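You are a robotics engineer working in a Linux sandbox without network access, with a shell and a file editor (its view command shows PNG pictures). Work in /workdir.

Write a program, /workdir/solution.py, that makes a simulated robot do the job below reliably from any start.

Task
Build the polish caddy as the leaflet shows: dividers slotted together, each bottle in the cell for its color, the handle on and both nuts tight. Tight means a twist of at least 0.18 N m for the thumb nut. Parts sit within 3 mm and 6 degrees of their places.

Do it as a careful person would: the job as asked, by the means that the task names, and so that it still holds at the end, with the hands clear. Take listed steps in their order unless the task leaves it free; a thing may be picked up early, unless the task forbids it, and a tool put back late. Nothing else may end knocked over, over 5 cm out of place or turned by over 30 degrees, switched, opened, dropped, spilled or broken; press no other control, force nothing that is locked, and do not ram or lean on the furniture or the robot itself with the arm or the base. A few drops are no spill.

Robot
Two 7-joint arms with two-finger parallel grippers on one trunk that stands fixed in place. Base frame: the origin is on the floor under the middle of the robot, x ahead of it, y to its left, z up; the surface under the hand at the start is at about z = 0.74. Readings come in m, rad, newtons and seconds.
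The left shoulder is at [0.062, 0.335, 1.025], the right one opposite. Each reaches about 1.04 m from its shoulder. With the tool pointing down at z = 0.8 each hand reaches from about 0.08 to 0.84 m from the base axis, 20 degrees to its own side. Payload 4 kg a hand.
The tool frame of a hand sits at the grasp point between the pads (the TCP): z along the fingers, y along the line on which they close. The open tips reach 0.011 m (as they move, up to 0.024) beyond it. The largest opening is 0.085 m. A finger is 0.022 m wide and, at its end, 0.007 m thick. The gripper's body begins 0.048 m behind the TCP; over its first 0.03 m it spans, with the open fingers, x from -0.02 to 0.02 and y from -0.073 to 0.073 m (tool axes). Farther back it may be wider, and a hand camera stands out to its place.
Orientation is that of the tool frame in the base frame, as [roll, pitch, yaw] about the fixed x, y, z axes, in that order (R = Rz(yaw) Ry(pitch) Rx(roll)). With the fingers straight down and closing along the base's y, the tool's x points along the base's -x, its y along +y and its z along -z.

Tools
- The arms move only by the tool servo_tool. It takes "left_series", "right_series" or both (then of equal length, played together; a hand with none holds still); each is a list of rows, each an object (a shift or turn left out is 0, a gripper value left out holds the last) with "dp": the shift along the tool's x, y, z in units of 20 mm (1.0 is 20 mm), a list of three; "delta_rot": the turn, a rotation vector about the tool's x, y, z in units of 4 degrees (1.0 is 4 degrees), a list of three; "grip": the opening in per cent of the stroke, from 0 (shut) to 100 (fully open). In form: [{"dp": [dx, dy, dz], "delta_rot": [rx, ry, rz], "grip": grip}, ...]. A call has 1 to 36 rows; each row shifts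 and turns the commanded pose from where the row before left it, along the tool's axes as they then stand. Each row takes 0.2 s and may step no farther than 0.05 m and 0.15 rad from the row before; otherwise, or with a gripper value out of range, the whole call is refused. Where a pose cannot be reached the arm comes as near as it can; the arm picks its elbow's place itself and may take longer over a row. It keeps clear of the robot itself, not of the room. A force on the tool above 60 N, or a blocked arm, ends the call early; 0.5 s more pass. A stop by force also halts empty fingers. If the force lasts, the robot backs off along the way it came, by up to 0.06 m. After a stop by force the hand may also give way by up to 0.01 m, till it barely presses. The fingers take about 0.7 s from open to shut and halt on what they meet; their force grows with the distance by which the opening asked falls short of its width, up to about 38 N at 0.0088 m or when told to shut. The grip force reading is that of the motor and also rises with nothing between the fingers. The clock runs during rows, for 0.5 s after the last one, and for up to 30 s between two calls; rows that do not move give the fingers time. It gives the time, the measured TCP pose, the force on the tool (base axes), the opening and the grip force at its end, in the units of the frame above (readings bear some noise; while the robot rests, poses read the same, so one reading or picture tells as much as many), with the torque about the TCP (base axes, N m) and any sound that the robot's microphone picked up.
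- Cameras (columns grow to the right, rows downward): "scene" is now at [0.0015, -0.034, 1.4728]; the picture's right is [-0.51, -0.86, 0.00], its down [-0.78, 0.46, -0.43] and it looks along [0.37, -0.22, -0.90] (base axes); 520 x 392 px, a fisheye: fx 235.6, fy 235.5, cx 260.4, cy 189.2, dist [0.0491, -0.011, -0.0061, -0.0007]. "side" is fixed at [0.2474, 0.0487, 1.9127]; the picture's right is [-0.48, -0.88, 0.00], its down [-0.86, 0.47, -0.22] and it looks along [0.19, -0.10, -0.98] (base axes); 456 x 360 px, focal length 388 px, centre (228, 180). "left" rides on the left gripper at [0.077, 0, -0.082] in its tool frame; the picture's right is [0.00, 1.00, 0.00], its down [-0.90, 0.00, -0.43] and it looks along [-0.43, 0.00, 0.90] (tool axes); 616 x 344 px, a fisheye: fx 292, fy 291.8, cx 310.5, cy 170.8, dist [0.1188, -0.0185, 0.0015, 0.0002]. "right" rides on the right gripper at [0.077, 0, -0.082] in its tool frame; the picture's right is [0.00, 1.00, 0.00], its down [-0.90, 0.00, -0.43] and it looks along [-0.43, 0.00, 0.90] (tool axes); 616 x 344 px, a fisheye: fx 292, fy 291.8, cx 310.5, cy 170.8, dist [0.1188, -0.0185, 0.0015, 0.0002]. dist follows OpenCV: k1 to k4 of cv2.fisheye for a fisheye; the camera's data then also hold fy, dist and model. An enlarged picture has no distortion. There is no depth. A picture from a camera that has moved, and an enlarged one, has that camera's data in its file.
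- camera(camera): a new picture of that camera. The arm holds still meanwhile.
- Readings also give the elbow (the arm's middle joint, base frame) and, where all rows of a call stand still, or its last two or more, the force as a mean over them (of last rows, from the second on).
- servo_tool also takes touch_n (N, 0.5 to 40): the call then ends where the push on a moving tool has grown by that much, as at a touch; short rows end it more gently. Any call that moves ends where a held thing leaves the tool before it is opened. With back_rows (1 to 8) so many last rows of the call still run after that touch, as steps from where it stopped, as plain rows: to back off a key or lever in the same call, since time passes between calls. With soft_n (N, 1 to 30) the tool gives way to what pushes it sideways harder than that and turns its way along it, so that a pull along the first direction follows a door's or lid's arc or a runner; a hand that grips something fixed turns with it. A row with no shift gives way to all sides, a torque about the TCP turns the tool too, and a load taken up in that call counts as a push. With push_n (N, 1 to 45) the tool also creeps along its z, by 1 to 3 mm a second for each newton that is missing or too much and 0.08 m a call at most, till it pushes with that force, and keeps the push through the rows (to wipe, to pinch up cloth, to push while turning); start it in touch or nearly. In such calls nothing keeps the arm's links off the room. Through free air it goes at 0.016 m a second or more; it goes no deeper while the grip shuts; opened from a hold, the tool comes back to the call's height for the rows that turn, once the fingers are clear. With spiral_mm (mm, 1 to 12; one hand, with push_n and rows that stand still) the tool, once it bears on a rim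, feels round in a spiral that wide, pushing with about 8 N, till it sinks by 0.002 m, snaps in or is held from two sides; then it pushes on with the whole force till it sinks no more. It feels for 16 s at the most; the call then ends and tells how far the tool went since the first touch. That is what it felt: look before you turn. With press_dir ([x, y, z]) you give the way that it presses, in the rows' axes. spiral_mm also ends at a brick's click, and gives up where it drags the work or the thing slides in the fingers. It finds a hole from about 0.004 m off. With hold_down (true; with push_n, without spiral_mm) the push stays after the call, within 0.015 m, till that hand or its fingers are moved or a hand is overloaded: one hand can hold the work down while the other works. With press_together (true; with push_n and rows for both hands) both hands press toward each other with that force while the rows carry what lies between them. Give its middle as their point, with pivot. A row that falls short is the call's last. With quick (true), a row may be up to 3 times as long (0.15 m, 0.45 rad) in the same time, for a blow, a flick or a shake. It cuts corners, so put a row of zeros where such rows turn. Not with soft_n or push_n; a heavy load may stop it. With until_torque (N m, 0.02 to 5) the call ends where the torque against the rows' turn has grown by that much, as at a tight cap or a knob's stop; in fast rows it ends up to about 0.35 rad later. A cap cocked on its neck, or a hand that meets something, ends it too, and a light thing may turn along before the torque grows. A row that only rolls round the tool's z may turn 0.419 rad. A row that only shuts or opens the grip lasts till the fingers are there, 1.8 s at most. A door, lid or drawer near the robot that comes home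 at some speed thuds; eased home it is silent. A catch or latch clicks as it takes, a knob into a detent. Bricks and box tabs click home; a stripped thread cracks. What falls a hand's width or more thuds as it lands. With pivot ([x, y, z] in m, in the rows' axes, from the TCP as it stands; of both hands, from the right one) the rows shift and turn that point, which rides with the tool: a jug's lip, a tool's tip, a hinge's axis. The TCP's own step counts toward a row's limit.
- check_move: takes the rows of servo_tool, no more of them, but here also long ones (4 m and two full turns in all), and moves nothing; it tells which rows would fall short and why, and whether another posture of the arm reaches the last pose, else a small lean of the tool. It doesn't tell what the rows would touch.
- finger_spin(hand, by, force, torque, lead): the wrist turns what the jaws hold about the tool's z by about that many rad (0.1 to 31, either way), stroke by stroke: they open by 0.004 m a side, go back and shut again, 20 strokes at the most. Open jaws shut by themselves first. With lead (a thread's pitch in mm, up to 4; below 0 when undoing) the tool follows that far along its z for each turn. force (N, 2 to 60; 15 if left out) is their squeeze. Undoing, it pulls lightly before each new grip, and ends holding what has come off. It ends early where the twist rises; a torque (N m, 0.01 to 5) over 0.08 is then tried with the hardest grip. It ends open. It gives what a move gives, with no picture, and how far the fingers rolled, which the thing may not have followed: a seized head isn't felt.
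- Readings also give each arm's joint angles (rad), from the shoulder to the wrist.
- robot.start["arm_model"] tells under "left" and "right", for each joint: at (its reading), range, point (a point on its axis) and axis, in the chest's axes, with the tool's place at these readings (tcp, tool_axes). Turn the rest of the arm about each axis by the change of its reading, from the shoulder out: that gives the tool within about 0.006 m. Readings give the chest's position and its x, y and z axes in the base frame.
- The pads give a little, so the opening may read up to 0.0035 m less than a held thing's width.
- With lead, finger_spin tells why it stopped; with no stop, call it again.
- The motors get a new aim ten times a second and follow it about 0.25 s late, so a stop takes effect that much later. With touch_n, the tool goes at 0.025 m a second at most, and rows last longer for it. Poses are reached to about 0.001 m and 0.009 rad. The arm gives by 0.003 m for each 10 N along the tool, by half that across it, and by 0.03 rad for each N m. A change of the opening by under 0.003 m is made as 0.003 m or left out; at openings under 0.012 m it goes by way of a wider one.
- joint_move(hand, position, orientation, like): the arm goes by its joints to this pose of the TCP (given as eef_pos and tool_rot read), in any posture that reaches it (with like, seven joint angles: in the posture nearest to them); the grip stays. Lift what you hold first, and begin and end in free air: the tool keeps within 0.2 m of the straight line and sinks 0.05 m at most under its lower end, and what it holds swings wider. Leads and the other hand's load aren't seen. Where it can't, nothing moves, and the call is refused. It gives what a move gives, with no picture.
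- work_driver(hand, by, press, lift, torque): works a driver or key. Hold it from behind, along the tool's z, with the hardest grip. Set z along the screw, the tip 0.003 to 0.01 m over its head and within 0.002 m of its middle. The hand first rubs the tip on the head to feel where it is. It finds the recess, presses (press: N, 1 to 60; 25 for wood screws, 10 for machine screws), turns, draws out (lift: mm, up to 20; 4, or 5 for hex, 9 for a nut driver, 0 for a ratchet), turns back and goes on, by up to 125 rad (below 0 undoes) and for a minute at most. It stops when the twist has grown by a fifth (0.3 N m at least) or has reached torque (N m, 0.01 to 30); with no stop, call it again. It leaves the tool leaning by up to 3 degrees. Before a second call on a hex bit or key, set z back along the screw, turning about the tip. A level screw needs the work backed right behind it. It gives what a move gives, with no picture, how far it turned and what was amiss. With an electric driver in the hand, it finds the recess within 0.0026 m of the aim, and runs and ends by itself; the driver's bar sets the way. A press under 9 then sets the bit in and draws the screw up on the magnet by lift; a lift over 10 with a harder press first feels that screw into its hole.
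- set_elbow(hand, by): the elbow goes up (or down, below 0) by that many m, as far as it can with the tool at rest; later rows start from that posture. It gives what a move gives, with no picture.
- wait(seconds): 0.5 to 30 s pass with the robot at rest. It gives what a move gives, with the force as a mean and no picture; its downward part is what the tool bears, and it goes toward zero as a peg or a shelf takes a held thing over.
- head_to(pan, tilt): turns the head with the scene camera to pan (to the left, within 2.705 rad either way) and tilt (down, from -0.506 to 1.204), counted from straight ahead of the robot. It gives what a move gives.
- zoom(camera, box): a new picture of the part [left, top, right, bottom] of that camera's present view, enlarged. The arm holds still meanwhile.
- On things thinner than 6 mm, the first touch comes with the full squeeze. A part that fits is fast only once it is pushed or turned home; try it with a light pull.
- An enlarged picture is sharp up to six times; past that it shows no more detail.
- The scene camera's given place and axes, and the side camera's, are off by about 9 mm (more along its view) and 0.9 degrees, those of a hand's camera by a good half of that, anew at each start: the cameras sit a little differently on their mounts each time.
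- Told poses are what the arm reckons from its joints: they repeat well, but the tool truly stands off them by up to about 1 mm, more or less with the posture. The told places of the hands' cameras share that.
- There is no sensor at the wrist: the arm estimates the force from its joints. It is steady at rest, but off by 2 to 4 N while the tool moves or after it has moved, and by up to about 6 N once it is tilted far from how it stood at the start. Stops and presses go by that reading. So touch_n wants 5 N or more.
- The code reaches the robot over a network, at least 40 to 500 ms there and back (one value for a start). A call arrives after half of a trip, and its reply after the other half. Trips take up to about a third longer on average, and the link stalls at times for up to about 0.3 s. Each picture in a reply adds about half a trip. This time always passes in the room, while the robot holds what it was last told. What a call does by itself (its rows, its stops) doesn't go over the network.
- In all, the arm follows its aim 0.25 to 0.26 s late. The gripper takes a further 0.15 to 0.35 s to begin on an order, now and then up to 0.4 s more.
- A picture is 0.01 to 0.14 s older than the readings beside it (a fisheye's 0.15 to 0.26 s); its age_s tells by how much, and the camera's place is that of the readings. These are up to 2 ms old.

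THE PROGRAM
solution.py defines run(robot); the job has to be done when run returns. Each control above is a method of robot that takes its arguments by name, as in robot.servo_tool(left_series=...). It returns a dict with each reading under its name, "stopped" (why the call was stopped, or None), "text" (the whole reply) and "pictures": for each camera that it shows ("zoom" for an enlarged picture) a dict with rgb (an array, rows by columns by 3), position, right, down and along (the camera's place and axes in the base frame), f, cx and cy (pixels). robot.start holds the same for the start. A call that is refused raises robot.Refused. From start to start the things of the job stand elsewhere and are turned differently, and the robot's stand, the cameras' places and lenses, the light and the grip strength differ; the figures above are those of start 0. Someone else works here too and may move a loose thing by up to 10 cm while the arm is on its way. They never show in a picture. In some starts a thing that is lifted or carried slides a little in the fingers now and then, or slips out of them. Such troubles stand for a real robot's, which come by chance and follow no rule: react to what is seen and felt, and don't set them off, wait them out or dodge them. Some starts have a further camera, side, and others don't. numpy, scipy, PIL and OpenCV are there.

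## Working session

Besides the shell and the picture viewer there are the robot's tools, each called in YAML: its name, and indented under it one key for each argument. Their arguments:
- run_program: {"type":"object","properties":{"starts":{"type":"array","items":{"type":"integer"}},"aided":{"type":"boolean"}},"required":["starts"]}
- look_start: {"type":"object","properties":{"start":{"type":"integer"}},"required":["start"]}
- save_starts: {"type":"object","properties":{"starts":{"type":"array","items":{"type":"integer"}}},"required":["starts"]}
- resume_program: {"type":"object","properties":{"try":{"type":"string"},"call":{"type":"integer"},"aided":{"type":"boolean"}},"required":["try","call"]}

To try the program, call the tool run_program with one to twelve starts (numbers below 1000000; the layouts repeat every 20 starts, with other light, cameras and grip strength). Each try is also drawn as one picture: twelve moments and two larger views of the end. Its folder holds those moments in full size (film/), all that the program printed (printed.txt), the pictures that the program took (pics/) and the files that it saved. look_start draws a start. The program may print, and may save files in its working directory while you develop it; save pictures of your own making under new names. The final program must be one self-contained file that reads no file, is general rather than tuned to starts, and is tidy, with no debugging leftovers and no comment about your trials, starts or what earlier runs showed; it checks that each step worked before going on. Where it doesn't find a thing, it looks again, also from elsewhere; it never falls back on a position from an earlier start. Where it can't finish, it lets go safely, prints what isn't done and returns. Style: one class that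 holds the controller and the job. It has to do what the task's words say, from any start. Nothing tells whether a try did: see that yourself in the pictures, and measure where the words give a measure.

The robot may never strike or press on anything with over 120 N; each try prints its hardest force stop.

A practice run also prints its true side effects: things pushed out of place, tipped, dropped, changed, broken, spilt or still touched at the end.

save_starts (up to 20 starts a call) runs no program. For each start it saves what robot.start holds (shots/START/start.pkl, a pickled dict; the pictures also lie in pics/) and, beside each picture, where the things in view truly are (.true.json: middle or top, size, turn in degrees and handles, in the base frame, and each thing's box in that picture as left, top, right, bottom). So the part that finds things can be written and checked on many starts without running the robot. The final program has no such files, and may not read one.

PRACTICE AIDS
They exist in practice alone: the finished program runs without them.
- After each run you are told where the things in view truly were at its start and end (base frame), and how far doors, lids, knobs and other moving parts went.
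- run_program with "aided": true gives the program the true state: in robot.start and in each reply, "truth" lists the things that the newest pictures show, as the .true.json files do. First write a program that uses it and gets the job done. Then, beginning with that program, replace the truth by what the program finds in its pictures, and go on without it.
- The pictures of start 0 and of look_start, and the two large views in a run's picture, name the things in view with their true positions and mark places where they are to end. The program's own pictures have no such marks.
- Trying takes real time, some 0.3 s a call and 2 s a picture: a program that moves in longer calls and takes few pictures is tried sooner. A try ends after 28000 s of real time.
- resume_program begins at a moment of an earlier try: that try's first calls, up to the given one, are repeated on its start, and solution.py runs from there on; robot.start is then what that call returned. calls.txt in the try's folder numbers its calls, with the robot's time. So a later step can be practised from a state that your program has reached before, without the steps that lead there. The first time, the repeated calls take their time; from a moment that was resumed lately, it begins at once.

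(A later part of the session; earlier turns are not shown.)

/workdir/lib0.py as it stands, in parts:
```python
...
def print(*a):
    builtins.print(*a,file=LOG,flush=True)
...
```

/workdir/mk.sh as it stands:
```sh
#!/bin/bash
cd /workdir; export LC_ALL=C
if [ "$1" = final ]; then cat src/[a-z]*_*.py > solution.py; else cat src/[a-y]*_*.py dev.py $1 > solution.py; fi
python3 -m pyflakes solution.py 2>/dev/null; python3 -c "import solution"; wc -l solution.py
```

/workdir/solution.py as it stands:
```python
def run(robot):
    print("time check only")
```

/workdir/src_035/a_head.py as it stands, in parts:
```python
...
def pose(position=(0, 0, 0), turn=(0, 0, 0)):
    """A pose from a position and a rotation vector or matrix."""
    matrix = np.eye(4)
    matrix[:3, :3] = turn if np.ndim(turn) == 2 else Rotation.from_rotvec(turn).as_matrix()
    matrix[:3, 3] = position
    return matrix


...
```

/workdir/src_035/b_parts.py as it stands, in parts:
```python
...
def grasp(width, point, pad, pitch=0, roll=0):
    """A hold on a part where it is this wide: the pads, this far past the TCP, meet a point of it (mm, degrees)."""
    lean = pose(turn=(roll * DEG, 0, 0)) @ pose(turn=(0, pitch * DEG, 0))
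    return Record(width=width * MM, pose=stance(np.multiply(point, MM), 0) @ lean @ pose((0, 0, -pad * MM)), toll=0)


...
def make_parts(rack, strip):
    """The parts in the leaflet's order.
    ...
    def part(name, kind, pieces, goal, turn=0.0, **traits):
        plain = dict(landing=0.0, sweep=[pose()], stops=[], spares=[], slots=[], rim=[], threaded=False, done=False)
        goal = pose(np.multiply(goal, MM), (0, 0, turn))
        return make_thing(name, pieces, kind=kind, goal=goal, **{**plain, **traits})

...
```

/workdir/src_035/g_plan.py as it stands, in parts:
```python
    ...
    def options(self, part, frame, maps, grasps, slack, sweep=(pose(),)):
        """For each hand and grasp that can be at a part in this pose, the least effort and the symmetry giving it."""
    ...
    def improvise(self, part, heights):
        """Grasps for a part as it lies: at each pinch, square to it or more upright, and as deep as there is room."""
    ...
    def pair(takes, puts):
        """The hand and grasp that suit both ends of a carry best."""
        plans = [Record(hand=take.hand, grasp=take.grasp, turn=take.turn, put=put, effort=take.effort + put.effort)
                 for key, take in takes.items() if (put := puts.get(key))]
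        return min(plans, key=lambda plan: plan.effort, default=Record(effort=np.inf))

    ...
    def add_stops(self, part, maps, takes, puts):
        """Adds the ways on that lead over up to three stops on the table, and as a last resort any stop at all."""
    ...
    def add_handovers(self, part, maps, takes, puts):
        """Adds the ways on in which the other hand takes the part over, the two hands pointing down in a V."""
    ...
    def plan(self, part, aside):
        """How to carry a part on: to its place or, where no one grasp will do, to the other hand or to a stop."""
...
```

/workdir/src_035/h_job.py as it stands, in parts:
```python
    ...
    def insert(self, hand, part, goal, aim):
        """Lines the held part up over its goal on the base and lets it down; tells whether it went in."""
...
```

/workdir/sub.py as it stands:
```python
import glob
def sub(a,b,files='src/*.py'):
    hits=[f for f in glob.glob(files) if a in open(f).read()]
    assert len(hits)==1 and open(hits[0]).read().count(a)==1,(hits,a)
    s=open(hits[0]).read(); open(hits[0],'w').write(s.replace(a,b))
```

```bash
cd /workdir && cat dev.py && cat x6.py x7.py x8.py resume_cfg.py && cat lg.sh
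```

```text
import pickle, time, traceback
LOG=open('log.txt','a'); np.set_printoptions(precision=2,suppress=True,linewidth=220)
def log(*a): print(*a,file=LOG,flush=True)
def mm(v): v=np.array(v,float); return np.r_[v[:3]/MM,v[3:]/DEG].round(2)
def tilt(f): return np.degrees(np.arccos(np.clip(f[2,2],-1,1)))
def where(f): return f'({f[0,3]*1e3:.1f},{f[1,3]*1e3:.1f},{(f[2,3]-TABLE)*1e3:.1f},{bearing(f[:3,0])/DEG:.1f})'
class Dev(CaddyBuilder):
    known=[]; surveyed=False; n=0; calls=0; last=None; pics=0
    def call(self,control,**a):
        held=dict(self.held); r=super().call(control,**a); self.calls+=1
        for h,g in held.items():
            if h not in self.held: log(f'  #{self.calls} LOST',g.part.name,where(g.part.pose))
        h='left' if 'left_series' in a else 'right'
        if r.get('stopped') or r.get('sound') or 'until_torque' in a:
            log(f'     #{self.calls} t{r["time_s"]:.0f} {h} z{(r[h+"_eef_pos"][2]-TABLE)*1e3:.1f} hd{attitude(self.tool(h))[0]/DEG:.0f} w{r[h+"_width"]*1e3:.1f} F{r[h+"_ft_force"]} T{r[h+"_ft_torque"]}',str(r.get('stopped'))[:150],r.get('sound') or '')
        for t in r.get('truth') or []:
            x=np.array(t['centre'])
            if not any(n==t['name'] and np.abs(x-y).max()<0.004 for n,y in self.known) and not any(np.linalg.norm(self.tool(h)[:3,3]-x)<0.11 for h in self.held):
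                self.known.append((t['name'],x))
                if self.surveyed: log('   TRUTH',self.calls,t['name'],t['centre'],t['yaw'],t['tilt'])
        if control=='joint_move': log('   joint_move',a['hand'])
        return r
    def shot(self,tag,views,things,raw=False):
        ims=[]
        for v in views:
            im=np.ascontiguousarray(v.rgb[:,:,::-1]).copy()
            for t in things:
                for p in t.pieces:
                    uv,d=self.pixels(v,place(t.pose,p.points))
                    if d.min()>0.01 and np.abs(uv).max()<5e3: cv2.polylines(im,[np.round(cv2.convexHull(uv.astype(np.float32))*16).astype(np.int32)],True,(0,255,0),1,cv2.LINE_AA,4)
            ims.append(cv2.resize(im,(520,520),interpolation=cv2.INTER_AREA))
        self.n+=1; cv2.imwrite(f'{self.n:03d}_{tag}.jpg',np.hstack(ims)); return self.n
    def fit(self,views,things,scenery,reaches,mounts=(),keen=False):
        before=[Record(**{k:x for k,x in vars(v).items() if k not in('tints','likenesses','ground','spots')}) for v in views],[Record(**vars(t)) for t in things],[Record(pieces=t.pieces,pose=t.pose,name=t.name) for t in scenery],reaches
        r=super().fit(views,things,scenery,reaches,mounts,keen); self.last=views,things,before; return r
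    def dump(self,n): pickle.dump(self.last[2],open(f'{n:03d}.pkl','wb'))
    def gauge(self,hand,part,reach):
        p0=part.pose; r=super().gauge(hand,part,reach); views,(base,body),before=self.last
        n=self.shot('gauge_'+part.name.replace(' ','_'),views,[base,body]); self.dump(n)
        g=min((base.pose@part.goal@s for s in part.symmetries),key=lambda f:-f[:3,0]@part.pose[:3,0])
        log(f'  [{n}] #{self.calls} gauge {"ok" if r is not None else "FAIL"} base {base.match:.2f}/{base.seen:.0f} {mm(between(before[1][0].pose,base.pose))[[0,1,2,5]]} body {body.match:.2f}/{body.seen:.0f} {mm(between(before[1][1].pose,body.pose))} rel {mm(between(g,part.pose))}')
        return r
    def confirm(self,views,thing,reach,least):
        p0=thing.pose; r=super().confirm(views,thing,reach,least); t=self.last[1][0]
        if len(views)<4 or not r:
            n=self.shot('confirm_'+thing.name.replace(' ','_'),self.last[0],[t]); self.dump(n)
            log(f'  [{n}] #{self.calls} confirm {thing.name} {r} {t.match:.2f}/{t.seen:.0f} moved {mm(between(p0,thing.pose))[[0,1,5]]}')
        return r
    def scan(self,views,thing):
        r=super().scan(views,thing); log('  locate',thing.name,r,where(thing.pose)+f' tilt {tilt(thing.pose):.0f}' if r else ''); return r
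    def calibrate(self):
        m=dict(self.mounts); r=super().calibrate(); log('calibrate',r is not None,where(self.base.pose),*[mm(between(m[k],self.mounts[k])) for k in m]); return r
    def lettering(self,view,frame):
        r=super().lettering(view,frame)
        if r is not None: log(f'  lettering {view.name} {bearing(frame[:3,0])/DEG:.0f} {r:.3f}')
        return r
    def survey(self):
        super().survey(); self.surveyed=True; self.save(); log('SURVEY',self.state['time_s'],where(self.base.pose),where(self.rack.pose))
    def overview(self):
        self.views=super().overview(); return self.views
    def refresh(self,wanted):
        r=super().refresh(wanted); self.shot('over',self.views,list(self.things.values())); return r
    def shove(self,part): log(f'  #{self.calls} SHOVE'); self.save(); super().shove(part); log(f'  #{self.calls} shoved')
    def plan(self,part,aside):
        t=time.time(); p=super().plan(part,aside)
        if aside: log('  ASIDE')
        if p.effort==np.inf: log(f'PLAN #{self.calls} t{self.state["time_s"]:.0f} {part.name} at {where(part.pose)} NONE'); self.save(); return p
        k=([w is p.grasp for w in part.grasps+part.spares]+[True]).index(True) if not p.grasp.toll else f"impro{p.grasp.toll:.0f}"
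        log(f'PLAN #{self.calls} t{self.state["time_s"]:.0f} {part.name} at {where(part.pose)} {p.hand} g{k}/{len(part.grasps)} w{p.grasp.width*1e3:.0f} lean {tilt(-part.pose@p.turn@p.grasp.pose):.0f} effort {p.effort:.1f}','' if p.put.stop is None else ('handover ' if p.put.partner else 'stop ')+where(p.put.stop)+f' tilt {tilt(p.put.stop):.0f} {time.time()-t:.0f}s')
        if p.put.stop is not None: self.save()
        return p
    def inspect(self,part,guess):
        b=super().inspect(part,guess); n=self.shot('inspect_'+part.name.replace(' ','_'),self.last[0],[Record(pieces=part.pieces,pose=b.pose)])
        log(f'  [{n}] #{self.calls} inspect {where(guess)} -> {where(b.pose)} tilt {tilt(b.pose):.0f} match {b.match:.2f} merit {b.merit:.2f}'); return b
    def rummage(self,views,part):
        t=time.time(); r=super().rummage(views,part); log('  rummage',part.name,r,where(part.pose),f'tilt {tilt(part.pose):.0f} on',part.on and part.on.name,f'{time.time()-t:.0f}s'); return r
    def sees(self,hand,part,reach):
        p0=part.pose; r=super().sees(hand,part,reach)
        if self.held:
            n=self.shot('sees_'+part.name.replace(' ','_'),self.last[0],self.last[1]); log(f'  [{n}] #{self.calls} sees {r} {self.last[1][0].match:.2f}/{self.last[1][0].seen:.0f}',mm(between(p0,part.pose)))
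        return r
    def doubt(self,part): log(f'  #{self.calls} DOUBT'); super().doubt(part)
    def pick(self,part,plan):
        r=super().pick(part,plan); log(f'  #{self.calls} pick',r,self.state[plan.hand+'_width']); return r
    def travel(self,hand,goal):
        r=super().travel(hand,goal); e=mm(between(goal,self.tool(hand)))
        if not r or np.abs(e[:3]).max()>3 or np.abs(e[3:]).max()>1.5: log('  TRAVEL',hand,r,e,np.degrees(self.state[hand+'_joint angles']).round())
        return r
    def lower(self,hand,goal):
        r=super().lower(hand,goal)
        if hand in self.held and VERBOSE: log('      lower',mm(between(goal,self.tool(hand))))
        return r
    def insert(self,hand,part,goal,aim):
        r=super().insert(hand,part,goal,aim); log(f'  #{self.calls} insert',r,f'height {(part.pose-self.base.pose@goal)[2,3]*1e3:.1f}'); return r
    def sits(self,hand,part):
        r=super().sits(hand,part); log('  sits',r); return r
    trace=None
    def screw(self,part,plan):
        self.trace=[]; self.nut=part; r=super().screw(part,plan); self.trace=None; log('  screw',r); return r
    def follow(self,hand,*a,**k):
        r=super().follow(hand,*a,**k)
        if self.trace is not None: self.trace.append((self.state[hand+'_width'],self.state[hand+'_ft_torque'][2],self.state[hand+'_gripper_force']))
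        return r
    def grip(self,hand,width):
        r=super().grip(hand,width)
        if self.trace is not None:
            if width==0: self.trace=[(r,0,0)]
            elif len(self.trace)>2:
                T=np.array(self.trace); log(f'   stroke counted {(self.nut.offset-self.nut.goal)[2,3]*1e3:.2f} grip {T[-1,2]:.0f} w',''.join(str(int(round((w-T[:,0].min())/0.0003))) for w in T[:,0]),f'twist {T[1:,1].max()-self.state[hand+"_ft_torque"][2]:.2f}')
        return r
    def save(self):
        keep={k:v for k,v in vars(self).items() if k in('base','rack','strip','leaflet','parts','things','mounts','shoulders','senses','calls','held','balked','bounds')}
        keep['lenses']={k:{**v,'rgb':np.zeros((v['rgb'].shape[0],v['rgb'].shape[1],0),np.uint8)} for k,v in self.lenses.items()}
        pickle.dump(keep,open(f'state_{self.calls}.pkl','wb'))
    def rest(self,hand):
        q=np.degrees(self.state[hand+'_joint angles']).round(); n=self.calls; super().rest(hand)
        if self.calls>n and abs(q[2])>25: log('   rest',hand,q,np.degrees(self.state[hand+'_joint angles']).round())
VERBOSE=True
def run(robot):
    c=Dev(robot); t0=time.time()
    try: c.build()
    except Exception: log(traceback.format_exc()); print(traceback.format_exc()[-400:])
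    log('END',c.state['time_s'],c.calls,time.time()-t0,[p.name for p in c.parts if not p.done])

class Dropper(Dev):
    todo={}
    def pick(self,part,plan):
        if not super().pick(part,plan): return False
        if part.name not in self.todo: return True
        mode=self.todo.pop(part.name); hand=plan.hand; rng=self.rng; hold=np.linalg.inv(self.held[hand].hold); mid=corners(part.pieces).mean(0)
        f=lifted(part.pose,rng.uniform(0.0,0.06))
        if mode=='table':
            maps=self.terrain(part,MARGINS); spots=[pose(np.array(s)+(0,0,0.04),part.pose[:3,:3]) for s in self.free_spots(part)]
            spots=[s for s in spots if self.effort(hand,s@hold,maps,0.03)<20] or [f]; f=spots[rng.integers(min(6,len(spots)))]
        if mode=='base': f=pose((*rng.uniform(-0.02,0.02,2),0.06))@self.base.pose@part.goal@(plan.put.turn if plan.put.stop is None else pose())
        self.travel(hand,lifted(f,0.02)@hold)
        if hand not in self.held: return False
        a=rng.uniform(0,2*np.pi); lean=np.array([np.cos(a),np.sin(a),0])*{'bottle':35,'nut':40,'divider':20,'handle':8}[part.kind]*DEG
        if part.kind=='divider': lean=part.pose[:3,0]*rng.choice([-1,1])*20*DEG
        self.move(hand,about(place(part.pose,mid),lean)@self.tool(hand))
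        log('INJECT',part.name,mode,where(part.pose))
        self.grip(hand,self.state[hand+'_width']+0.02); self.move(hand,lifted(self.tool(hand),0.04)); self.grip(hand,0)
        return False
    def screw(self,part,plan): return True
    def sits(self,hand,part): return super().sits(hand,part) or part.threaded
    def build(self):
        self.survey(); self.rng=rng=np.random.default_rng(int(self.base.pose[0,3]*1e6)); P=self.parts
        b1,b2=P[5+rng.integers(5)],P[10+rng.integers(5)]
        self.todo={P[1].name:'here',P[2].name:'base',b1.name:rng.choice(['here','base']),P[15].name:rng.choice(['here','here','base']),P[16].name:rng.choice(['here','base'])}
        self.todo[P[0].name]=rng.choice(['here','table','base'])
        for part in (P[0],P[1],P[2],b1,P[15],P[16]):
            try: self.install(part); log('DONE',part.name)
            except RuntimeError as e:
                log('GAVEUP',part.name,e); self.clear_away()
                if part is P[0] or self.held: break
def run(robot):
    c=Dropper(robot); t0=time.time()
    try: c.build()
    except Exception: log(traceback.format_exc()); print(traceback.format_exc()[-400:])
    log('END',c.state['time_s'],c.calls,time.time()-t0)

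RESUME={}
exec(open('/workdir/resume_cfg.py').read())
def run(robot):
    t=robot.start['time_s']; f,names=RESUME[min(RESUME,key=lambda k:abs(k-t))]
    c=object.__new__(Dev); vars(c).update(pickle.load(open('/workdir/runs/'+f,'rb')))
    old=c.parts; c.parts=make_parts(c.rack,c.strip); c.robot,c.state,c.before,c.settled,c.surveyed=robot,robot.start,[],False,True
    for p,o in zip(c.parts,old):
        for k in 'pose on offset former done slack threaded'.split(): setattr(p,k,getattr(o,k))
        if p.name in c.things: c.things[p.name]=p
    c.balked=[]; t0=time.time(); c.held={}
    try:
        for part in [p for p in c.parts if not p.done][:names]: c.install(part); log('DONE',part.name)
        c.clear_away()
    except Exception: log(traceback.format_exc()); print(traceback.format_exc()[-400:])
    log('END',c.state['time_s'],c.calls,time.time()-t0)

def load(robot,f):
    c=object.__new__(Dev); vars(c).update(pickle.load(open('/workdir/runs/'+f,'rb')))
    c.robot,c.state,c.before,c.settled,c.surveyed=robot,robot.start,[],False,True; c.balked=[]; c.held={}
    return c
def run(robot):
    c=load(robot,'032_start107/state_324.pkl'); part=c.parts[4]; st=c.plan_stroke(part); hand=st.hand; B=np.linalg.inv(c.base.pose)
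    c.grip(hand,0); c.travel(hand,lifted(st.path[0],.05)); log(c.lower(hand,st.path[0]))
    def rep(): log((B@c.tool(hand))[:3,3]*1e3,B[:3,:3]@c.state[hand+'_ft_force'],B[:3,:3]@c.state[hand+'_ft_torque'])
    rep(); o=c.tool(hand)
    for k in range(1,16):
        g=pose(k*.003*st.way)@st.path[0]; c.follow(hand,[g],origin=o); o=g; rep()
        if k in (4,8,14): c.shot('s',[c.look(n,place(part.pose,corners(part.pieces)),.02) for n in c.mounts],[])
        if np.linalg.norm(c.state[hand+'_ft_force'])>25: break
    c.move(hand,lifted(c.tool(hand),.05))
RESUME={182.6:('030_start105/state_79.pkl',2),402.1:('030_start107/state_293.pkl',2)}
#!/bin/bash
# lg.sh RUN : condensed log
grep -v "  lower\|locate.*True" runs/$1/log.txt | sed -E 's/stopped in row ([0-9]+) \([a-z]+ hand\): the force on the tool changed.*/touch r\1/; s/ +/ /g; s/\[ /[/g' | cut -c1-${2:-190}
```

```bash
cd /workdir && cat cover.py fall.py; ls runs/034_start53 | grep -v jpg | head -60
```

```text
from fall import *
import collections,multiprocessing as mp
def setup(case):
    run,k,f=case; c=load(run); part=stage(c,k); c.forget(part); hull=corners(part.pieces); part.slack=SNUG
    c.note(part,bedded(f@pose(turn=(0,0,bearing(f[2,:2])*(len(part.symmetries)>2))),hull))
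    for carrier in (c.base,c.rack,c.strip):
        if relief([carrier],*place(part.pose,hull.mean(0))[:2,None]).any(): c.attach(part,carrier,np.linalg.inv(carrier.pose)@part.pose)
    return c,part
def one(case):
    t=time.time(); hist=[]
    for tries in range(4):
        c,part=setup(case); p=c.plan(part,False)
        if p.effort<np.inf or tries==3: break
        st=c.plan_stroke(part)
        if not st: break
        mid=place(part.pose,corners(part.pieces).mean(0)); L=np.linalg.norm((st.path[-1]-st.path[0])[:3,3])
        sc=Scene(c.others(part),np.r_[mid[:2]-.3,TABLE-.006],np.r_[mid[:2]+.3,TABLE+.17])
        f=simulate(sc,part,[part.pose],np.zeros((1,3)),np.zeros((1,3)),L/.08+.55,stroke=st)[0][0]; hist.append((case[2],st)); case=(*case[:2],f)
    kind='NONE' if p.effort==np.inf else 'stuck' if p.effort>200 else 'direct' if p.put.stop is None else 'handover' if p.put.partner else 'stop'
    return kind,part.on.name if part.on else 'table',int(np.degrees(np.arccos(min(abs(part.pose[2,1]),1)))),p.effort,time.time()-t,hist,case,getattr(getattr(p,'grasp',0),'toll',None)
def cases(names='ab'): return sum((pickle.load(open(f'/tmp/falls_{n}.pkl','rb')) for n in names),[])
if __name__=='__main__':
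    C=cases(sys.argv[1]); idx=[int(a) for a in sys.argv[3:]] or range(len(C))
    with mp.Pool(2) as pool: R=pool.map(one,[C[i] for i in idx],4)
    pickle.dump(dict(zip(idx,R)),open(sys.argv[2],'wb'))
    for k,n in sorted(collections.Counter((r[1],r[0],len(r[5])) for r in R).items()): print(k,n)
    print(len(R),'mean time',np.mean([r[4] for r in R]))
# rough rigid-body sampler of where dropped parts come to rest (offline planning tests only)
import sys,glob,pickle,re,time
from solution import *
import solution as S
def load(run):
    f=min(glob.glob(f'runs/{run}/state_*.pkl'),key=lambda f:int(re.search(r'state_(\d+)',f)[1]))
    c=object.__new__(S.CaddyBuilder); vars(c).update(pickle.load(open(f,'rb')))
    old=c.parts; c.parts=make_parts(c.rack,c.strip)
    for p,o in zip(c.parts,old): p.pose=o.pose; c.things[p.name]=p
    c.state={}; c.held={}; c.balked=[]
    return c
def stage(c,k):
    for p in c.parts[:k]: c.attach(p,c.base,p.goal); p.done=True
    return c.parts[k]
H=0.002
class Scene:
    def __init__(s,things,lo,hi):
        s.lo=lo; s.shape=np.ceil((hi-lo)/H).astype(int); planes=[np.array([[0,0,1,-TABLE]])]; n=1
        ax=[lo[i]+H*(np.arange(s.shape[i])+.5) for i in range(3)]
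        best=np.broadcast_to(np.float32(ax[2]-TABLE),s.shape).copy(); s.idx=np.zeros(s.shape,np.int16)
        for t in things:
            for p in t.pieces:
                if p.stuff=='groove': continue
                P=p.planes@np.linalg.inv(t.pose); pts=place(t.pose,p.points)
                sl=tuple(slice(*np.searchsorted(a,(e.min()-.005,e.max()+.005))) for a,e in zip(ax,pts.T))
                if any(x.stop<=x.start for x in sl): continue
                d=np.full(best[sl].shape,-9,np.float32); k=np.zeros(d.shape,np.int16)
                for j,q in enumerate(P):
                    if q[2]<-0.9 and t.name!='handle': continue
                    e=np.float32(q[0]*ax[0][sl[0],None,None]+q[1]*ax[1][sl[1],None]+q[2]*ax[2][sl[2]]+q[3]); m=e>d; d[m]=e[m]; k[m]=j
                m=d<best[sl]; best[sl][m]=d[m]; s.idx[sl][m]=k[m]+n; planes.append(P); n+=len(P)
        s.P=np.vstack(planes); s.near=best<0.006
def simulate(sc,part,frames,v,w,T=0.9,mu=0.5,stroke=None):
    if part.kind=='divider':
        half=np.abs(corners(part.pieces)[:,0]).max()-.0015; r=.0015
        pts=np.array([(x,0,z) for x in np.linspace(-half,half,int(half/.0016)) for z in np.linspace(.0015,.0365,12)])
    else: pts=cloud(part.pieces,.004); r=0.0
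    com=pts.mean(0); pts=pts-com; I=np.eye(3)*(pts**2).sum(1).mean()-pts.T@pts/len(pts); Ii=np.linalg.inv(I)
    x=np.array([place(f,com) for f in frames]); R=np.array([f[:3,:3] for f in frames]); dt=4e-4; B=len(x); k=(0.35/dt)**2
    for it in range(int(T/dt)):
        arm=pts@R.transpose(0,2,1); p=arm+x[:,None]
        cell=((p-sc.lo)/H).astype(np.int32); np.clip(cell,0,sc.shape-1,out=cell); fl=(cell[...,0]*sc.shape[1]+cell[...,1])*sc.shape[2]+cell[...,2]
        b,j=np.nonzero(sc.near.ravel()[fl]); P=sc.P[sc.idx.ravel()[fl[b,j]]]; d=r-(P[:,:3]*p[b,j]).sum(1)-P[:,3]; m=d>0
        b,j,n,d=b[m],j[m],P[m,:3],np.minimum(d[m],.002); fv=np.zeros((len(b),3)); n0=len(b)
        if stroke is not None and it*dt<T-.3:
            if it==0: gone=0; total=np.linalg.norm((stroke.path[-1]-stroke.path[0])[:3,3]); fing=gripper_pieces(0)[4:]; jam=False; stroke.jam=None
            speed=.08*(gone<total and not jam and it*dt>.1); gone+=speed*dt; tool=pose(gone*stroke.way)@stroke.path[0]; loc=place(np.linalg.inv(tool),p[0])
            for hx,hy,z0,z1 in((.0115,.0075,.018,.0242),(.0115,.014,-.014,.0182)):
                e=np.c_[np.abs(loc[:,0])-hx,np.abs(loc[:,1])-hy,loc[:,2]-z1,z0-loc[:,2]]; jj=np.flatnonzero(e.max(1)<r+1e-4)
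                if len(jj):
                    q=e[jj,:3].argmax(1); nn=np.zeros((len(jj),3)); nn[np.arange(len(jj)),q]=np.where(q==2,1,np.sign(loc[jj,np.minimum(q,1)])); dd=r+1e-4-e[jj,:3].max(1)
                    if dd.max()>.0022 and not jam: jam=True; stroke.jam=gone/total
                    b=np.r_[b,jj*0]; j=np.r_[j,jj]; n=np.vstack([n,nn@tool[:3,:3].T]); d=np.r_[d,np.minimum(dd,.002)]; fv=np.vstack([fv,np.tile(speed*stroke.way,(len(jj),1))])
        a=arm[b,j]; cnt=np.r_[np.bincount(b[:n0],minlength=B)[b[:n0]],np.full(len(b)-n0,len(b)-n0)]
        u=v[b]+np.cross(w[b],a)-fv; un=(u*n).sum(1); ut=u-un[:,None]*n
        fn=np.maximum(k*.12*d-0.17/dt*un,0)/cnt; sp=np.linalg.norm(ut,axis=1)+1e-9
        f=fn[:,None]*n-ut*(np.minimum(mu*fn,0.25/dt*sp/cnt)/sp)[:,None]
        F=np.stack([np.bincount(b,f[:,i],B) for i in range(3)],1); tq=np.cross(a,f); M=np.stack([np.bincount(b,tq[:,i],B) for i in range(3)],1)
        v=v+dt*(F+(0,0,-9.81)); w=(w+dt*np.einsum('bij,jk,blk,bl->bi',R,Ii,R,M))*(1-dt)
        x=x+dt*v; R=Rotation.from_rotvec(w*dt).as_matrix()@R
    return [pose(xx,RR)@pose(-com) for xx,RR in zip(x,R)],np.linalg.norm(v,axis=1)+0.03*np.linalg.norm(w,axis=1)
def drops(run,k,n,seed=0):
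    c=load(run); part=stage(c,k); rng=np.random.default_rng(seed); a,b=part.pose,c.base.pose@part.goal; sky=c.skyline(part); fr=[]; vs=[]
    turn=wrap(bearing(b[:3,0])-bearing(a[:3,0]),np.pi); pts=cloud(part.pieces,.004)
    at=lambda t:pose((*(a+(b-a)*t)[:2,3],TABLE),(0,0,bearing(a[:3,0])+turn*t))
    level=max(-c.headroom(sky,place(at(t),pts)) for t in np.linspace(0,1,12))+.008
    for _ in range(n):
        t=rng.choice([0,rng.uniform(),1],p=(.35,.55,.1)); h=rng.uniform(.03,level) if t==0 else level if t<1 else rng.uniform(.06,level)
        fr.append(lifted(at(t),h)@about(pts.mean(0),rng.normal(0,(3*DEG,8*DEG,2*DEG)))); way=(b-a)[:3,3]*(1,1,0)
        vs.append(way/np.linalg.norm(way)*(0<t<1)*rng.uniform(.1,.2)+rng.normal(0,.02,3))
    xy=np.array([f[:3,3] for f in (a,b)]); lo=np.r_[xy.min(0)[:2]-.26,TABLE-.006]; hi=np.r_[xy.max(0)[:2]+.26,TABLE+.17]
    out,sp=simulate(Scene(c.others(part),lo,hi),part,fr,np.array(vs),rng.normal(0,1.5,(n,3)))
    return [(run,k,f) for f,s in zip(out,sp) if s<.03]
if __name__=='__main__':
    res=[]; name=sys.argv[1]; ks=eval(sys.argv[2])
    for i,run in enumerate(sys.argv[3:]):
        for k in (ks[0],ks[1+i%(len(ks)-1)]) if len(ks)>1 else ks:
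            t=time.time(); r=drops(run,k,12,i); res+=r; print(run,k,len(r),f'{time.time()-t:.0f}s',[int(np.degrees(np.arccos(min(abs(f[2,1]),1)))) for _,_,f in r],flush=True)
    pickle.dump(res,open(f'/tmp/falls_{name}.pkl','wb'))
002.pkl
003.pkl
012.pkl
013.pkl
018.pkl
019.pkl
023.pkl
024.pkl
025.pkl
026.pkl
028.pkl
029.pkl
038.pkl
039.pkl
044.pkl
045.pkl
049.pkl
050.pkl
051.pkl
052.pkl
053.pkl
054.pkl
055.pkl
056.pkl
057.pkl
058.pkl
059.pkl
060.pkl
061.pkl
062.pkl
063.pkl
064.pkl
065.pkl
066.pkl
067.pkl
068.pkl
069.pkl
071.pkl
072.pkl
073.pkl
074.pkl
075.pkl
076.pkl
077.pkl
078.pkl
079.pkl
080.pkl
081.pkl
082.pkl
083.pkl
084.pkl
085.pkl
086.pkl
087.pkl
088.pkl
089.pkl
090.pkl
091.pkl
097.pkl
098.pkl
```

```bash
cd /workdir && for s in 53 58 59; do echo == $s; grep -E "^PLAN|INJECT|GAVEUP|DONE|LOST|rummage|SHOVE|pick F" runs/034_start$s/log.txt | cut -c1-200 | head -48; done
```

```text
== 53
PLAN #50 t72 long divider at (596.9,290.8,8.0,-104.0) left g4/9 w3 lean 0 effort 3.0 
INJECT long divider table (592.1,291.3,102.7,75.8)
  #66 LOST long divider (591.7,290.6,142.0,75.8)
  rummage long divider True (622.8,276.1,1.5,79.1) tilt 90 on None 222s
PLAN #83 t120 long divider at (622.8,276.1,1.5,79.1) NONE
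  #83 SHOVE
  rummage long divider True (641.1,311.9,1.5,-100.6) tilt 90 on None 148s
PLAN #108 t203 long divider at (641.1,311.9,1.5,-100.6) left gimpro11/9 w38 lean 0 effort 46.2 handover (379.5,14.6,260.7,180.0) tilt 45 7s
  #120 pick False 0.0099
  rummage long divider True (639.0,312.3,1.5,80.2) tilt 90 on None 156s
PLAN #138 t284 long divider at (639.0,312.3,1.5,80.2) left gimpro11/9 w38 lean 0 effort 47.6 handover (383.4,-31.9,269.7,37.1) tilt 46 21s
  #164 LOST long divider (383.5,-31.2,300.5,37.0)
PLAN #175 t402 long divider at (411.5,-461.4,371.8,-101.7) right g5/9 w3 lean 30 effort 1.6 
DONE long divider
PLAN #219 t448 short divider 1 at (534.4,248.0,8.0,-104.0) left g4/18 w3 lean 0 effort 5.0 
INJECT short divider 1 here (529.3,249.4,93.6,76.0)
  #235 LOST short divider 1 (528.3,249.6,133.1,76.1)
  rummage short divider 1 True (530.2,250.4,20.0,-107.8) tilt 89 on rack 120s
PLAN #252 t481 short divider 1 at (530.2,250.4,20.0,-107.8) NONE
  #252 SHOVE
  rummage short divider 1 True (510.4,192.0,7.9,-105.2) tilt 72 on None 201s
PLAN #277 t552 short divider 1 at (510.4,192.0,7.9,-105.2) left gimpro13/18 w38 lean 0 effort 49.2 handover (440.8,14.0,260.7,0.8) tilt 38 9s
  #289 pick False 0.0119
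  rummage short divider 1 True (489.5,190.8,44.9,77.7) tilt 170 on None 139s
PLAN #307 t638 short divider 1 at (489.5,190.8,44.9,77.7) left gimpro6/18 w3 lean 20 effort 62.1 handover (441.4,14.9,279.3,-60.0) tilt 95 2s
PLAN #345 t742 short divider 1 at (405.7,-489.3,339.9,-102.0) right g8/18 w3 lean 30 effort 19.1 
PLAN #535 t885 short divider 1 at (406.5,-491.8,340.7,-102.5) right g8/18 w3 lean 28 effort 19.1 
PLAN #709 t1017 short divider 1 at (406.2,-491.9,341.0,-102.1) right g8/18 w3 lean 24 effort 202.7 stop (655.5,-321.2,48.7,-102.1) tilt 64 1s
  rummage short divider 1 True (659.6,-304.3,38.0,-101.6) tilt 180 on None 198s
PLAN #732 t1039 short divider 1 at (659.6,-304.3,38.0,-101.6) right gimpro6/18 w3 lean 0 effort 215.7 stop (652.0,-306.0,48.0,-101.6) tilt 180 2s
  rummage short divider 1 True (652.1,-303.8,38.0,-101.7) tilt 180 on None 176s
PLAN #767 t1126 short divider 1 at (652.1,-303.8,38.0,-101.7) right gimpro6/18 w3 lean 0 effort 215.7 stop (652.0,-306.0,48.0,-101.7) tilt 180 6s
  rummage short divider 1 True (652.4,-305.5,38.0,-101.5) tilt 180 on None 134s
PLAN #802 t1217 short divider 1 at (652.4,-305.5,38.0,-101.5) right gimpro6/18 w3 lean 0 effort 215.7 stop (652.0,-306.0,48.0,-101.5) tilt 180 3s
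  rummage short divider 1 True (653.0,-304.6,38.0,-101.3) tilt 180 on None 145s
PLAN #837 t1300 short divider 1 at (653.0,-304.6,38.0,-101.3) right gimpro6/18 w3 lean 0 effort 215.7 stop (652.0,-306.0,48.0,-101.3) tilt 180 2s
  rummage short divider 1 True (652.6,-304.7,38.0,-101.2) tilt 180 on None 113s
PLAN #872 t1384 short divider 1 at (652.6,-304.7,38.0,-101.2) right gimpro6/18 w3 lean 0 effort 215.7 stop (652.0,-306.0,48.0,-101.2) tilt 180 3s
GAVEUP short divider 1 the short divider 1 does not go into its place
PLAN #898 t1469 short divider 2 at (562.0,361.1,8.0,-104.2) left g4/18 w3 lean 0 effort 4.7 
INJECT short divider 2 base (554.5,-26.9,95.2,-0.9)
  #915 LOST short divider 2 (553.8,-27.9,134.8,-0.9)
  rummage short divider 2 True (550.2,-18.5,52.9,176.0) tilt 88 on base 139s
PLAN #933 t1506 short divider 2 at (550.2,-18.5,52.9,176.0) left gimpro6/18 w38 lean 0 effort 41.3 handover (439.6,14.4,260.5,-166.1) tilt 44 10s
PLAN #972 t1616 short divider 2 at (400.0,-512.1,335.2,-101.9) right g4/18 w3 lean 30 effort 3.2 
DONE short divider 2
PLAN #1012 t1655 blue bottle at (463.1,-299.8,-0.0,-39.3) right g3/9 w17 lean 0 effort 2.7 
INJECT blue bottle base (533.0,-23.4,99.7,32.7)
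== 58
PLAN #50 t74 long divider at (533.5,262.4,8.0,-81.1) left g5/9 w3 lean 10 effort 3.5 
INJECT long divider table (357.1,-82.4,61.1,-81.0)
  #67 LOST long divider (356.9,-82.8,100.8,-81.0)
  rummage long divider True (357.8,-84.5,1.5,95.6) tilt 90 on None 239s
PLAN #84 t134 long divider at (357.8,-84.5,1.5,95.6) left gimpro11/9 w38 lean 0 effort 44.1 handover (438.9,14.6,260.7,180.0) tilt 45 15s
PLAN #122 t247 long divider at (417.6,-470.6,363.6,-101.5) right g4/9 w3 lean 29 effort 1.4 
DONE long divider
PLAN #162 t291 short divider 1 at (492.6,197.5,8.0,-81.1) right g4/18 w3 lean 0 effort 5.2 
INJECT short divider 1 here (499.4,196.2,105.3,98.8)
  #179 LOST short divider 1 (499.1,196.6,144.9,98.8)
  rummage short divider 1 True (505.9,182.9,8.6,98.2) tilt 71 on rack 177s
PLAN #197 t332 short divider 1 at (505.9,182.9,8.6,98.2) NONE
  #197 SHOVE
  rummage short divider 1 True (509.9,135.8,7.0,92.4) tilt 74 on None 176s
PLAN #222 t407 short divider 1 at (509.9,135.8,7.0,92.4) right gimpro12/18 w38 lean 0 effort 47.9 handover (435.0,-7.7,260.8,149.1) tilt 39 7s
PLAN #260 t522 short divider 1 at (399.9,485.1,338.8,100.8) left g5/18 w3 lean 32 effort 5.8 
DONE short divider 1
PLAN #298 t568 short divider 2 at (474.7,312.0,8.0,-81.1) left g4/18 w3 lean 0 effort 5.1 
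INJECT short divider 2 base (527.5,-172.1,93.4,-5.5)
  #314 LOST short divider 2 (528.5,-171.5,133.0,-5.5)
  rummage short divider 2 True (525.6,-138.0,53.6,177.8) tilt 90 on base 184s
PLAN #331 t608 short divider 2 at (525.6,-138.0,53.6,177.8) right gimpro6/18 w38 lean 0 effort 47.9 handover (451.0,-20.3,263.2,-29.9) tilt 45 10s
PLAN #369 t726 short divider 2 at (404.8,460.5,355.5,100.8) left g13/18 w3 lean 33 effort 5.1 
PLAN #555 t887 short divider 2 at (405.6,459.8,360.2,100.2) left g13/18 w3 lean 38 effort 5.1 
PLAN #739 t1049 short divider 2 at (407.3,458.9,366.3,99.7) left g13/18 w3 lean 46 effort 205.3 stop (366.3,-127.4,40.7,-80.3) tilt 46 1s
  rummage short divider 2 True (366.7,-127.2,38.0,100.6) tilt 180 on None 193s
PLAN #764 t1081 short divider 2 at (366.7,-127.2,38.0,100.6) left gimpro6/18 w3 lean 0 effort 215.3 stop (364.0,-82.0,48.0,-79.4) tilt 180 6s
  rummage short divider 2 True (365.5,-82.6,38.0,-79.1) tilt 180 on None 157s
PLAN #799 t1170 short divider 2 at (365.5,-82.6,38.0,-79.1) left gimpro6/18 w3 lean 0 effort 215.3 stop (364.0,-82.0,48.0,-79.1) tilt 180 5s
  rummage short divider 2 True (365.2,-82.0,38.0,100.7) tilt 180 on None 149s
PLAN #834 t1260 short divider 2 at (365.2,-82.0,38.0,100.7) left gimpro6/18 w3 lean 0 effort 215.3 stop (364.0,-82.0,48.0,-79.3) tilt 180 2s
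  rummage short divider 2 True (364.5,-82.4,38.0,-79.4) tilt 180 on None 138s
PLAN #869 t1346 short divider 2 at (364.5,-82.4,38.0,-79.4) left gimpro6/18 w3 lean 0 effort 215.3 stop (364.0,-82.0,48.0,100.6) tilt 180 3s
  rummage short divider 2 True (364.3,-82.9,38.0,-79.5) tilt 180 on None 124s
PLAN #904 t1429 short divider 2 at (364.3,-82.9,38.0,-79.5) left gimpro6/18 w3 lean 0 effort 215.3 stop (364.0,-82.0,48.0,-79.5) tilt 180 3s
  rummage short divider 2 True (364.2,-81.9,38.0,-79.3) tilt 180 on None 117s
PLAN #939 t1515 short divider 2 at (364.2,-81.9,38.0,-79.3) left gimpro6/18 w3 lean 0 effort 215.3 stop (364.0,-82.0,48.0,-79.3) tilt 180 1s
  rummage short divider 2 True (365.4,-82.7,38.0,-79.2) tilt 180 on None 161s
PLAN #974 t1602 short divider 2 at (365.4,-82.7,38.0,-79.2) left gimpro6/18 w3 lean 0 effort 215.3 stop (364.0,-82.0,48.0,-79.2) tilt 180 4s
GAVEUP short divider 2 the short divider 2 does not go into its place
PLAN #1000 t1695 pink bottle at (502.1,-458.0,0.0,0.9) right g3/9 w17 lean 0 effort 2.7 
INJECT pink bottle here (491.9,-474.2,61.8,-20.4)
  #1017 LOST pink bottle (492.0,-473.9,102.0,-20.3)
  rummage pink bottle True (489.9,-479.9,16.5,40.8) tilt 90 on None 122s
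PLAN #1034 t1732 pink bottle at (489.9,-479.9,16.5,40.8) right g7/9 w17 lean 50 effort 10.6 
DONE pink bottle
PLAN #1077 t1825 handle at (645.5,-70.6,8.0,94.5) right g4/9 w18 lean 0 effort 3.2 
INJECT handle here (659.9,-75.3,99.1,94.4)
== 59
PLAN #50 t69 long divider at (511.3,181.3,8.0,-94.2) left g5/9 w3 lean 10 effort 3.5 
INJECT long divider here (518.8,178.5,77.9,-94.1)
  #67 LOST long divider (518.2,178.8,117.5,-94.1)
  rummage long divider True (507.2,181.0,21.6,-93.9) tilt 108 on rack 200s
PLAN #84 t124 long divider at (507.2,181.0,21.6,-93.9) NONE
  #84 SHOVE
  rummage long divider True (511.3,243.9,20.9,-94.0) tilt 107 on rack 158s
PLAN #109 t210 long divider at (511.3,243.9,20.9,-94.0) left gimpro7/9 w38 lean 17 effort 41.3 handover (468.6,15.6,261.8,0.0) tilt 45 9s
PLAN #147 t324 long divider at (414.8,-457.5,357.6,-101.7) right g4/9 w3 lean 29 effort 1.4 
DONE long divider
PLAN #191 t370 short divider 1 at (456.4,127.3,8.0,-93.8) right g4/18 w3 lean 0 effort 4.6 
INJECT short divider 1 here (464.8,125.6,65.5,85.8)
  #209 LOST short divider 1 (463.5,126.3,105.9,85.8)
  rummage short divider 1 True (461.8,121.9,27.0,91.6) tilt 113 on rack 211s
PLAN #227 t412 short divider 1 at (461.8,121.9,27.0,91.6) left gimpro19/18 w38 lean 41 effort 73.2 handover (442.0,11.9,258.3,-148.7) tilt 49 4s
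  #239 pick False 0.01
  rummage short divider 1 True (431.7,132.1,46.7,-75.2) tilt 180 on rack 111s
PLAN #257 t500 short divider 1 at (431.7,132.1,46.7,-75.2) left gimpro6/18 w3 lean 0 effort 216.0 stop (364.0,-18.0,48.0,-75.2) tilt 180 2s
  rummage short divider 1 True (363.8,-18.0,38.0,-75.1) tilt 180 on None 200s
PLAN #292 t590 short divider 1 at (363.8,-18.0,38.0,-75.1) left gimpro6/18 w3 lean 0 effort 215.3 stop (364.0,-50.0,48.0,-75.1) tilt 180 5s
  rummage short divider 1 True (364.1,-50.8,38.0,-74.8) tilt 180 on None 112s
PLAN #327 t678 short divider 1 at (364.1,-50.8,38.0,-74.8) left gimpro6/18 w3 lean 0 effort 215.3 stop (364.0,-50.0,48.0,-74.8) tilt 180 3s
  rummage short divider 1 True (364.0,-51.3,38.0,-74.9) tilt 180 on None 175s
PLAN #362 t764 short divider 1 at (364.0,-51.3,38.0,-74.9) left gimpro6/18 w3 lean 0 effort 215.3 stop (364.0,-50.0,48.0,-74.9) tilt 180 5s
  rummage short divider 1 True (364.2,-51.1,38.0,-74.6) tilt 180 on None 179s
PLAN #397 t854 short divider 1 at (364.2,-51.1,38.0,-74.6) left gimpro6/18 w3 lean 0 effort 215.3 stop (364.0,-50.0,48.0,105.4) tilt 180 6s
  rummage short divider 1 True (363.6,-50.9,38.0,-74.5) tilt 180 on None 157s
PLAN #432 t946 short divider 1 at (363.6,-50.9,38.0,-74.5) left gimpro6/18 w3 lean 0 effort 215.3 stop (364.0,-50.0,48.0,-74.5) tilt 180 6s
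  rummage short divider 1 True (363.3,-49.7,38.0,-74.5) tilt 180 on None 174s
PLAN #467 t1035 short divider 1 at (363.3,-49.7,38.0,-74.5) left gimpro6/18 w3 lean 0 effort 215.3 stop (364.0,-50.0,48.0,-74.5) tilt 180 5s
  rummage short divider 1 True (363.7,-51.3,38.0,-74.6) tilt 180 on None 189s
PLAN #502 t1122 short divider 1 at (363.7,-51.3,38.0,-74.6) left gimpro6/18 w3 lean 0 effort 215.3 stop (364.0,-50.0,48.0,-74.6) tilt 180 5s
  rummage short divider 1 True (363.7,-51.2,38.0,-74.6) tilt 180 on None 118s
PLAN #537 t1210 short divider 1 at (363.7,-51.2,38.0,-74.6) left gimpro6/18 w3 lean 0 effort 215.3 stop (364.0,-50.0,48.0,105.4) tilt 180 5s
  rummage short divider 1 True (363.8,-50.7,38.0,-74.5) tilt 180 on None 141s
PLAN #572 t1291 short divider 1 at (363.8,-50.7,38.0,-74.5) left gimpro6/18 w3 lean 0 effort 215.3 stop (364.0,-50.0,48.0,-74.5) tilt 180 5s
GAVEUP short divider 1 the short divider 1 does not go into its place
PLAN #598 t1372 short divider 2 at (463.9,244.5,8.0,-93.6) left g4/18 w3 lean 0 effort 4.9 
INJECT short divider 2 base (513.3,-121.8,95.0,-4.2)
  #614 LOST short divider 2 (513.5,-122.5,134.3,-4.2)
  rummage short divider 2 True (510.2,-122.4,43.9,-4.2) tilt 23 on base 130s
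PLAN #631 t1411 short divider 2 at (510.2,-122.4,43.9,-4.2) right g4/18 w3 lean 23 effort 5.6 
DONE short divider 2
PLAN #683 t1510 purple bottle at (694.1,-373.5,-0.0,-32.7) right g3/9 w17 lean 0 effort 2.9 
INJECT purple bottle here (702.7,-358.2,59.5,-7.1)
  #700 LOST purple bottle (703.1,-359.1,99.9,-7.4)
  rummage purple bottle True (707.7,-361.9,16.5,-155.4) tilt 90 on None 161s
PLAN #717 t1544 purple bottle at (707.7,-361.9,16.5,-155.4) right g19/9 w33 lean 0 effort 23.6 stop (364.0,-117.0,16.5,90.0) tilt 90 27s
```

```bash
cd /workdir && ls runs/034_start59/state_* runs/034_start61/state_* | tr '\n' ' ' && cat > ld.py <<'EOF'
import sys,glob,pickle,re,time,os
from solution import *
import solution as S
def load(f):
    c=object.__new__(S.CaddyBuilder); vars(c).update(pickle.load(open('/workdir/runs/'+f,'rb')))
    old=c.parts; c.parts=make_parts(c.rack,c.strip)
    for p,o in zip(c.parts,old):
        for k in 'pose on offset former done slack threaded'.split(): setattr(p,k,getattr(o,k))
        if p.name in c.things: c.things[p.name]=p
    c.state={}; c.held={}; c.balked=[]; c.chance=np.random.default_rng(0)
    return c
def tilt(f): return np.degrees(np.arccos(np.clip(f[2,2],-1,1)))
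def say(c,part):
    t=time.time(); p=c.plan(part,False)
    if p.effort==np.inf: print(part.name,'NONE',f'{time.time()-t:.0f}s'); return p
    print(part.name,p.hand,f'toll {p.grasp.toll:.0f} w{p.grasp.width*1e3:.0f} lean {tilt(-part.pose@p.turn@p.grasp.pose):.0f} effort {p.effort:.1f}','direct' if p.put.stop is None else 'handover' if p.put.partner else 'stop',f'{time.time()-t:.0f}s'); return p
EOF
cat > /tmp/p.py <<'EOF'
import sys; sys.path.insert(0,'/workdir')
from sub import sub
sub('''        if self.pair(takes, puts).effort > 30 and not part.threaded:
            if not self.held:
                more = self.options(part, part.pose, maps, self.improvise(part, maps[0]), part.slack)
                takes.update(sorted(more.items(), key=lambda item: item[1].effort)[:30])
            if not part.stops:
                self.add_handovers(part, maps, takes, puts)
            self.add_stops(part, maps, takes, puts)
''','''        if self.pair(takes, puts).effort > 30 and not part.threaded:
            if not self.held:
                takes.update(self.options(part, part.pose, maps, self.improvise(part, maps[0]), part.slack))
            if not part.stops:
                self.add_handovers(part, maps, takes, puts)
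            self.add_stops(part, maps, sorted(takes.values(), key=lambda take: take.effort)[:30], puts)
''')
sub('[take.grasp for take in takes.values()]','[take.grasp for take in takes]')
EOF
python3 /tmp/p.py && ./mk.sh final && OMP_NUM_THREADS=1 python3 -c "
from ld import *
for f,k in (('034_start59/state_292.pkl',1),('034_start53/state_732.pkl',1),('034_start58/state_764.pkl',2),('034_start58/state_84.pkl',0),('034_start59/state_257.pkl',1)):
    c=load(f); say(c,c.parts[k])
"
```

```text
runs/034_start59/state_109.pkl runs/034_start59/state_227.pkl runs/034_start59/state_257.pkl runs/034_start59/state_292.pkl runs/034_start59/state_327.pkl runs/034_start59/state_362.pkl runs/034_start59/state_397.pkl runs/034_start59/state_432.pkl runs/034_start59/state_45.pkl runs/034_start59/state_467.pkl runs/034_start59/state_502.pkl runs/034_start59/state_537.pkl runs/034_start59/state_572.pkl runs/034_start59/state_717.pkl runs/034_start59/state_830.pkl runs/034_start59/state_84.pkl runs/034_start59/state_942.pkl runs/034_start59/state_976.pkl runs/034_start61/state_109.pkl runs/034_start61/state_134.pkl runs/034_start61/state_159.pkl runs/034_start61/state_184.pkl runs/034_start61/state_209.pkl runs/034_start61/state_234.pkl runs/034_start61/state_259.pkl runs/034_start61/state_284.pkl runs/034_start61/state_310.pkl runs/034_start61/state_335.pkl runs/034_start61/state_45.pkl runs/034_start61/state_84.pkl 1666 solution.py
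short divider 1 right toll 6 w3 lean 40 effort 62.1 handover 4s
short divider 1 right toll 6 w3 lean 40 effort 62.3 handover 2s
short divider 2 right toll 6 w3 lean 40 effort 62.1 handover 3s
long divider left toll 11 w38 lean 0 effort 44.1 handover 15s
short divider 1 left toll 6 w3 lean 40 effort 62.2 handover 2s
```

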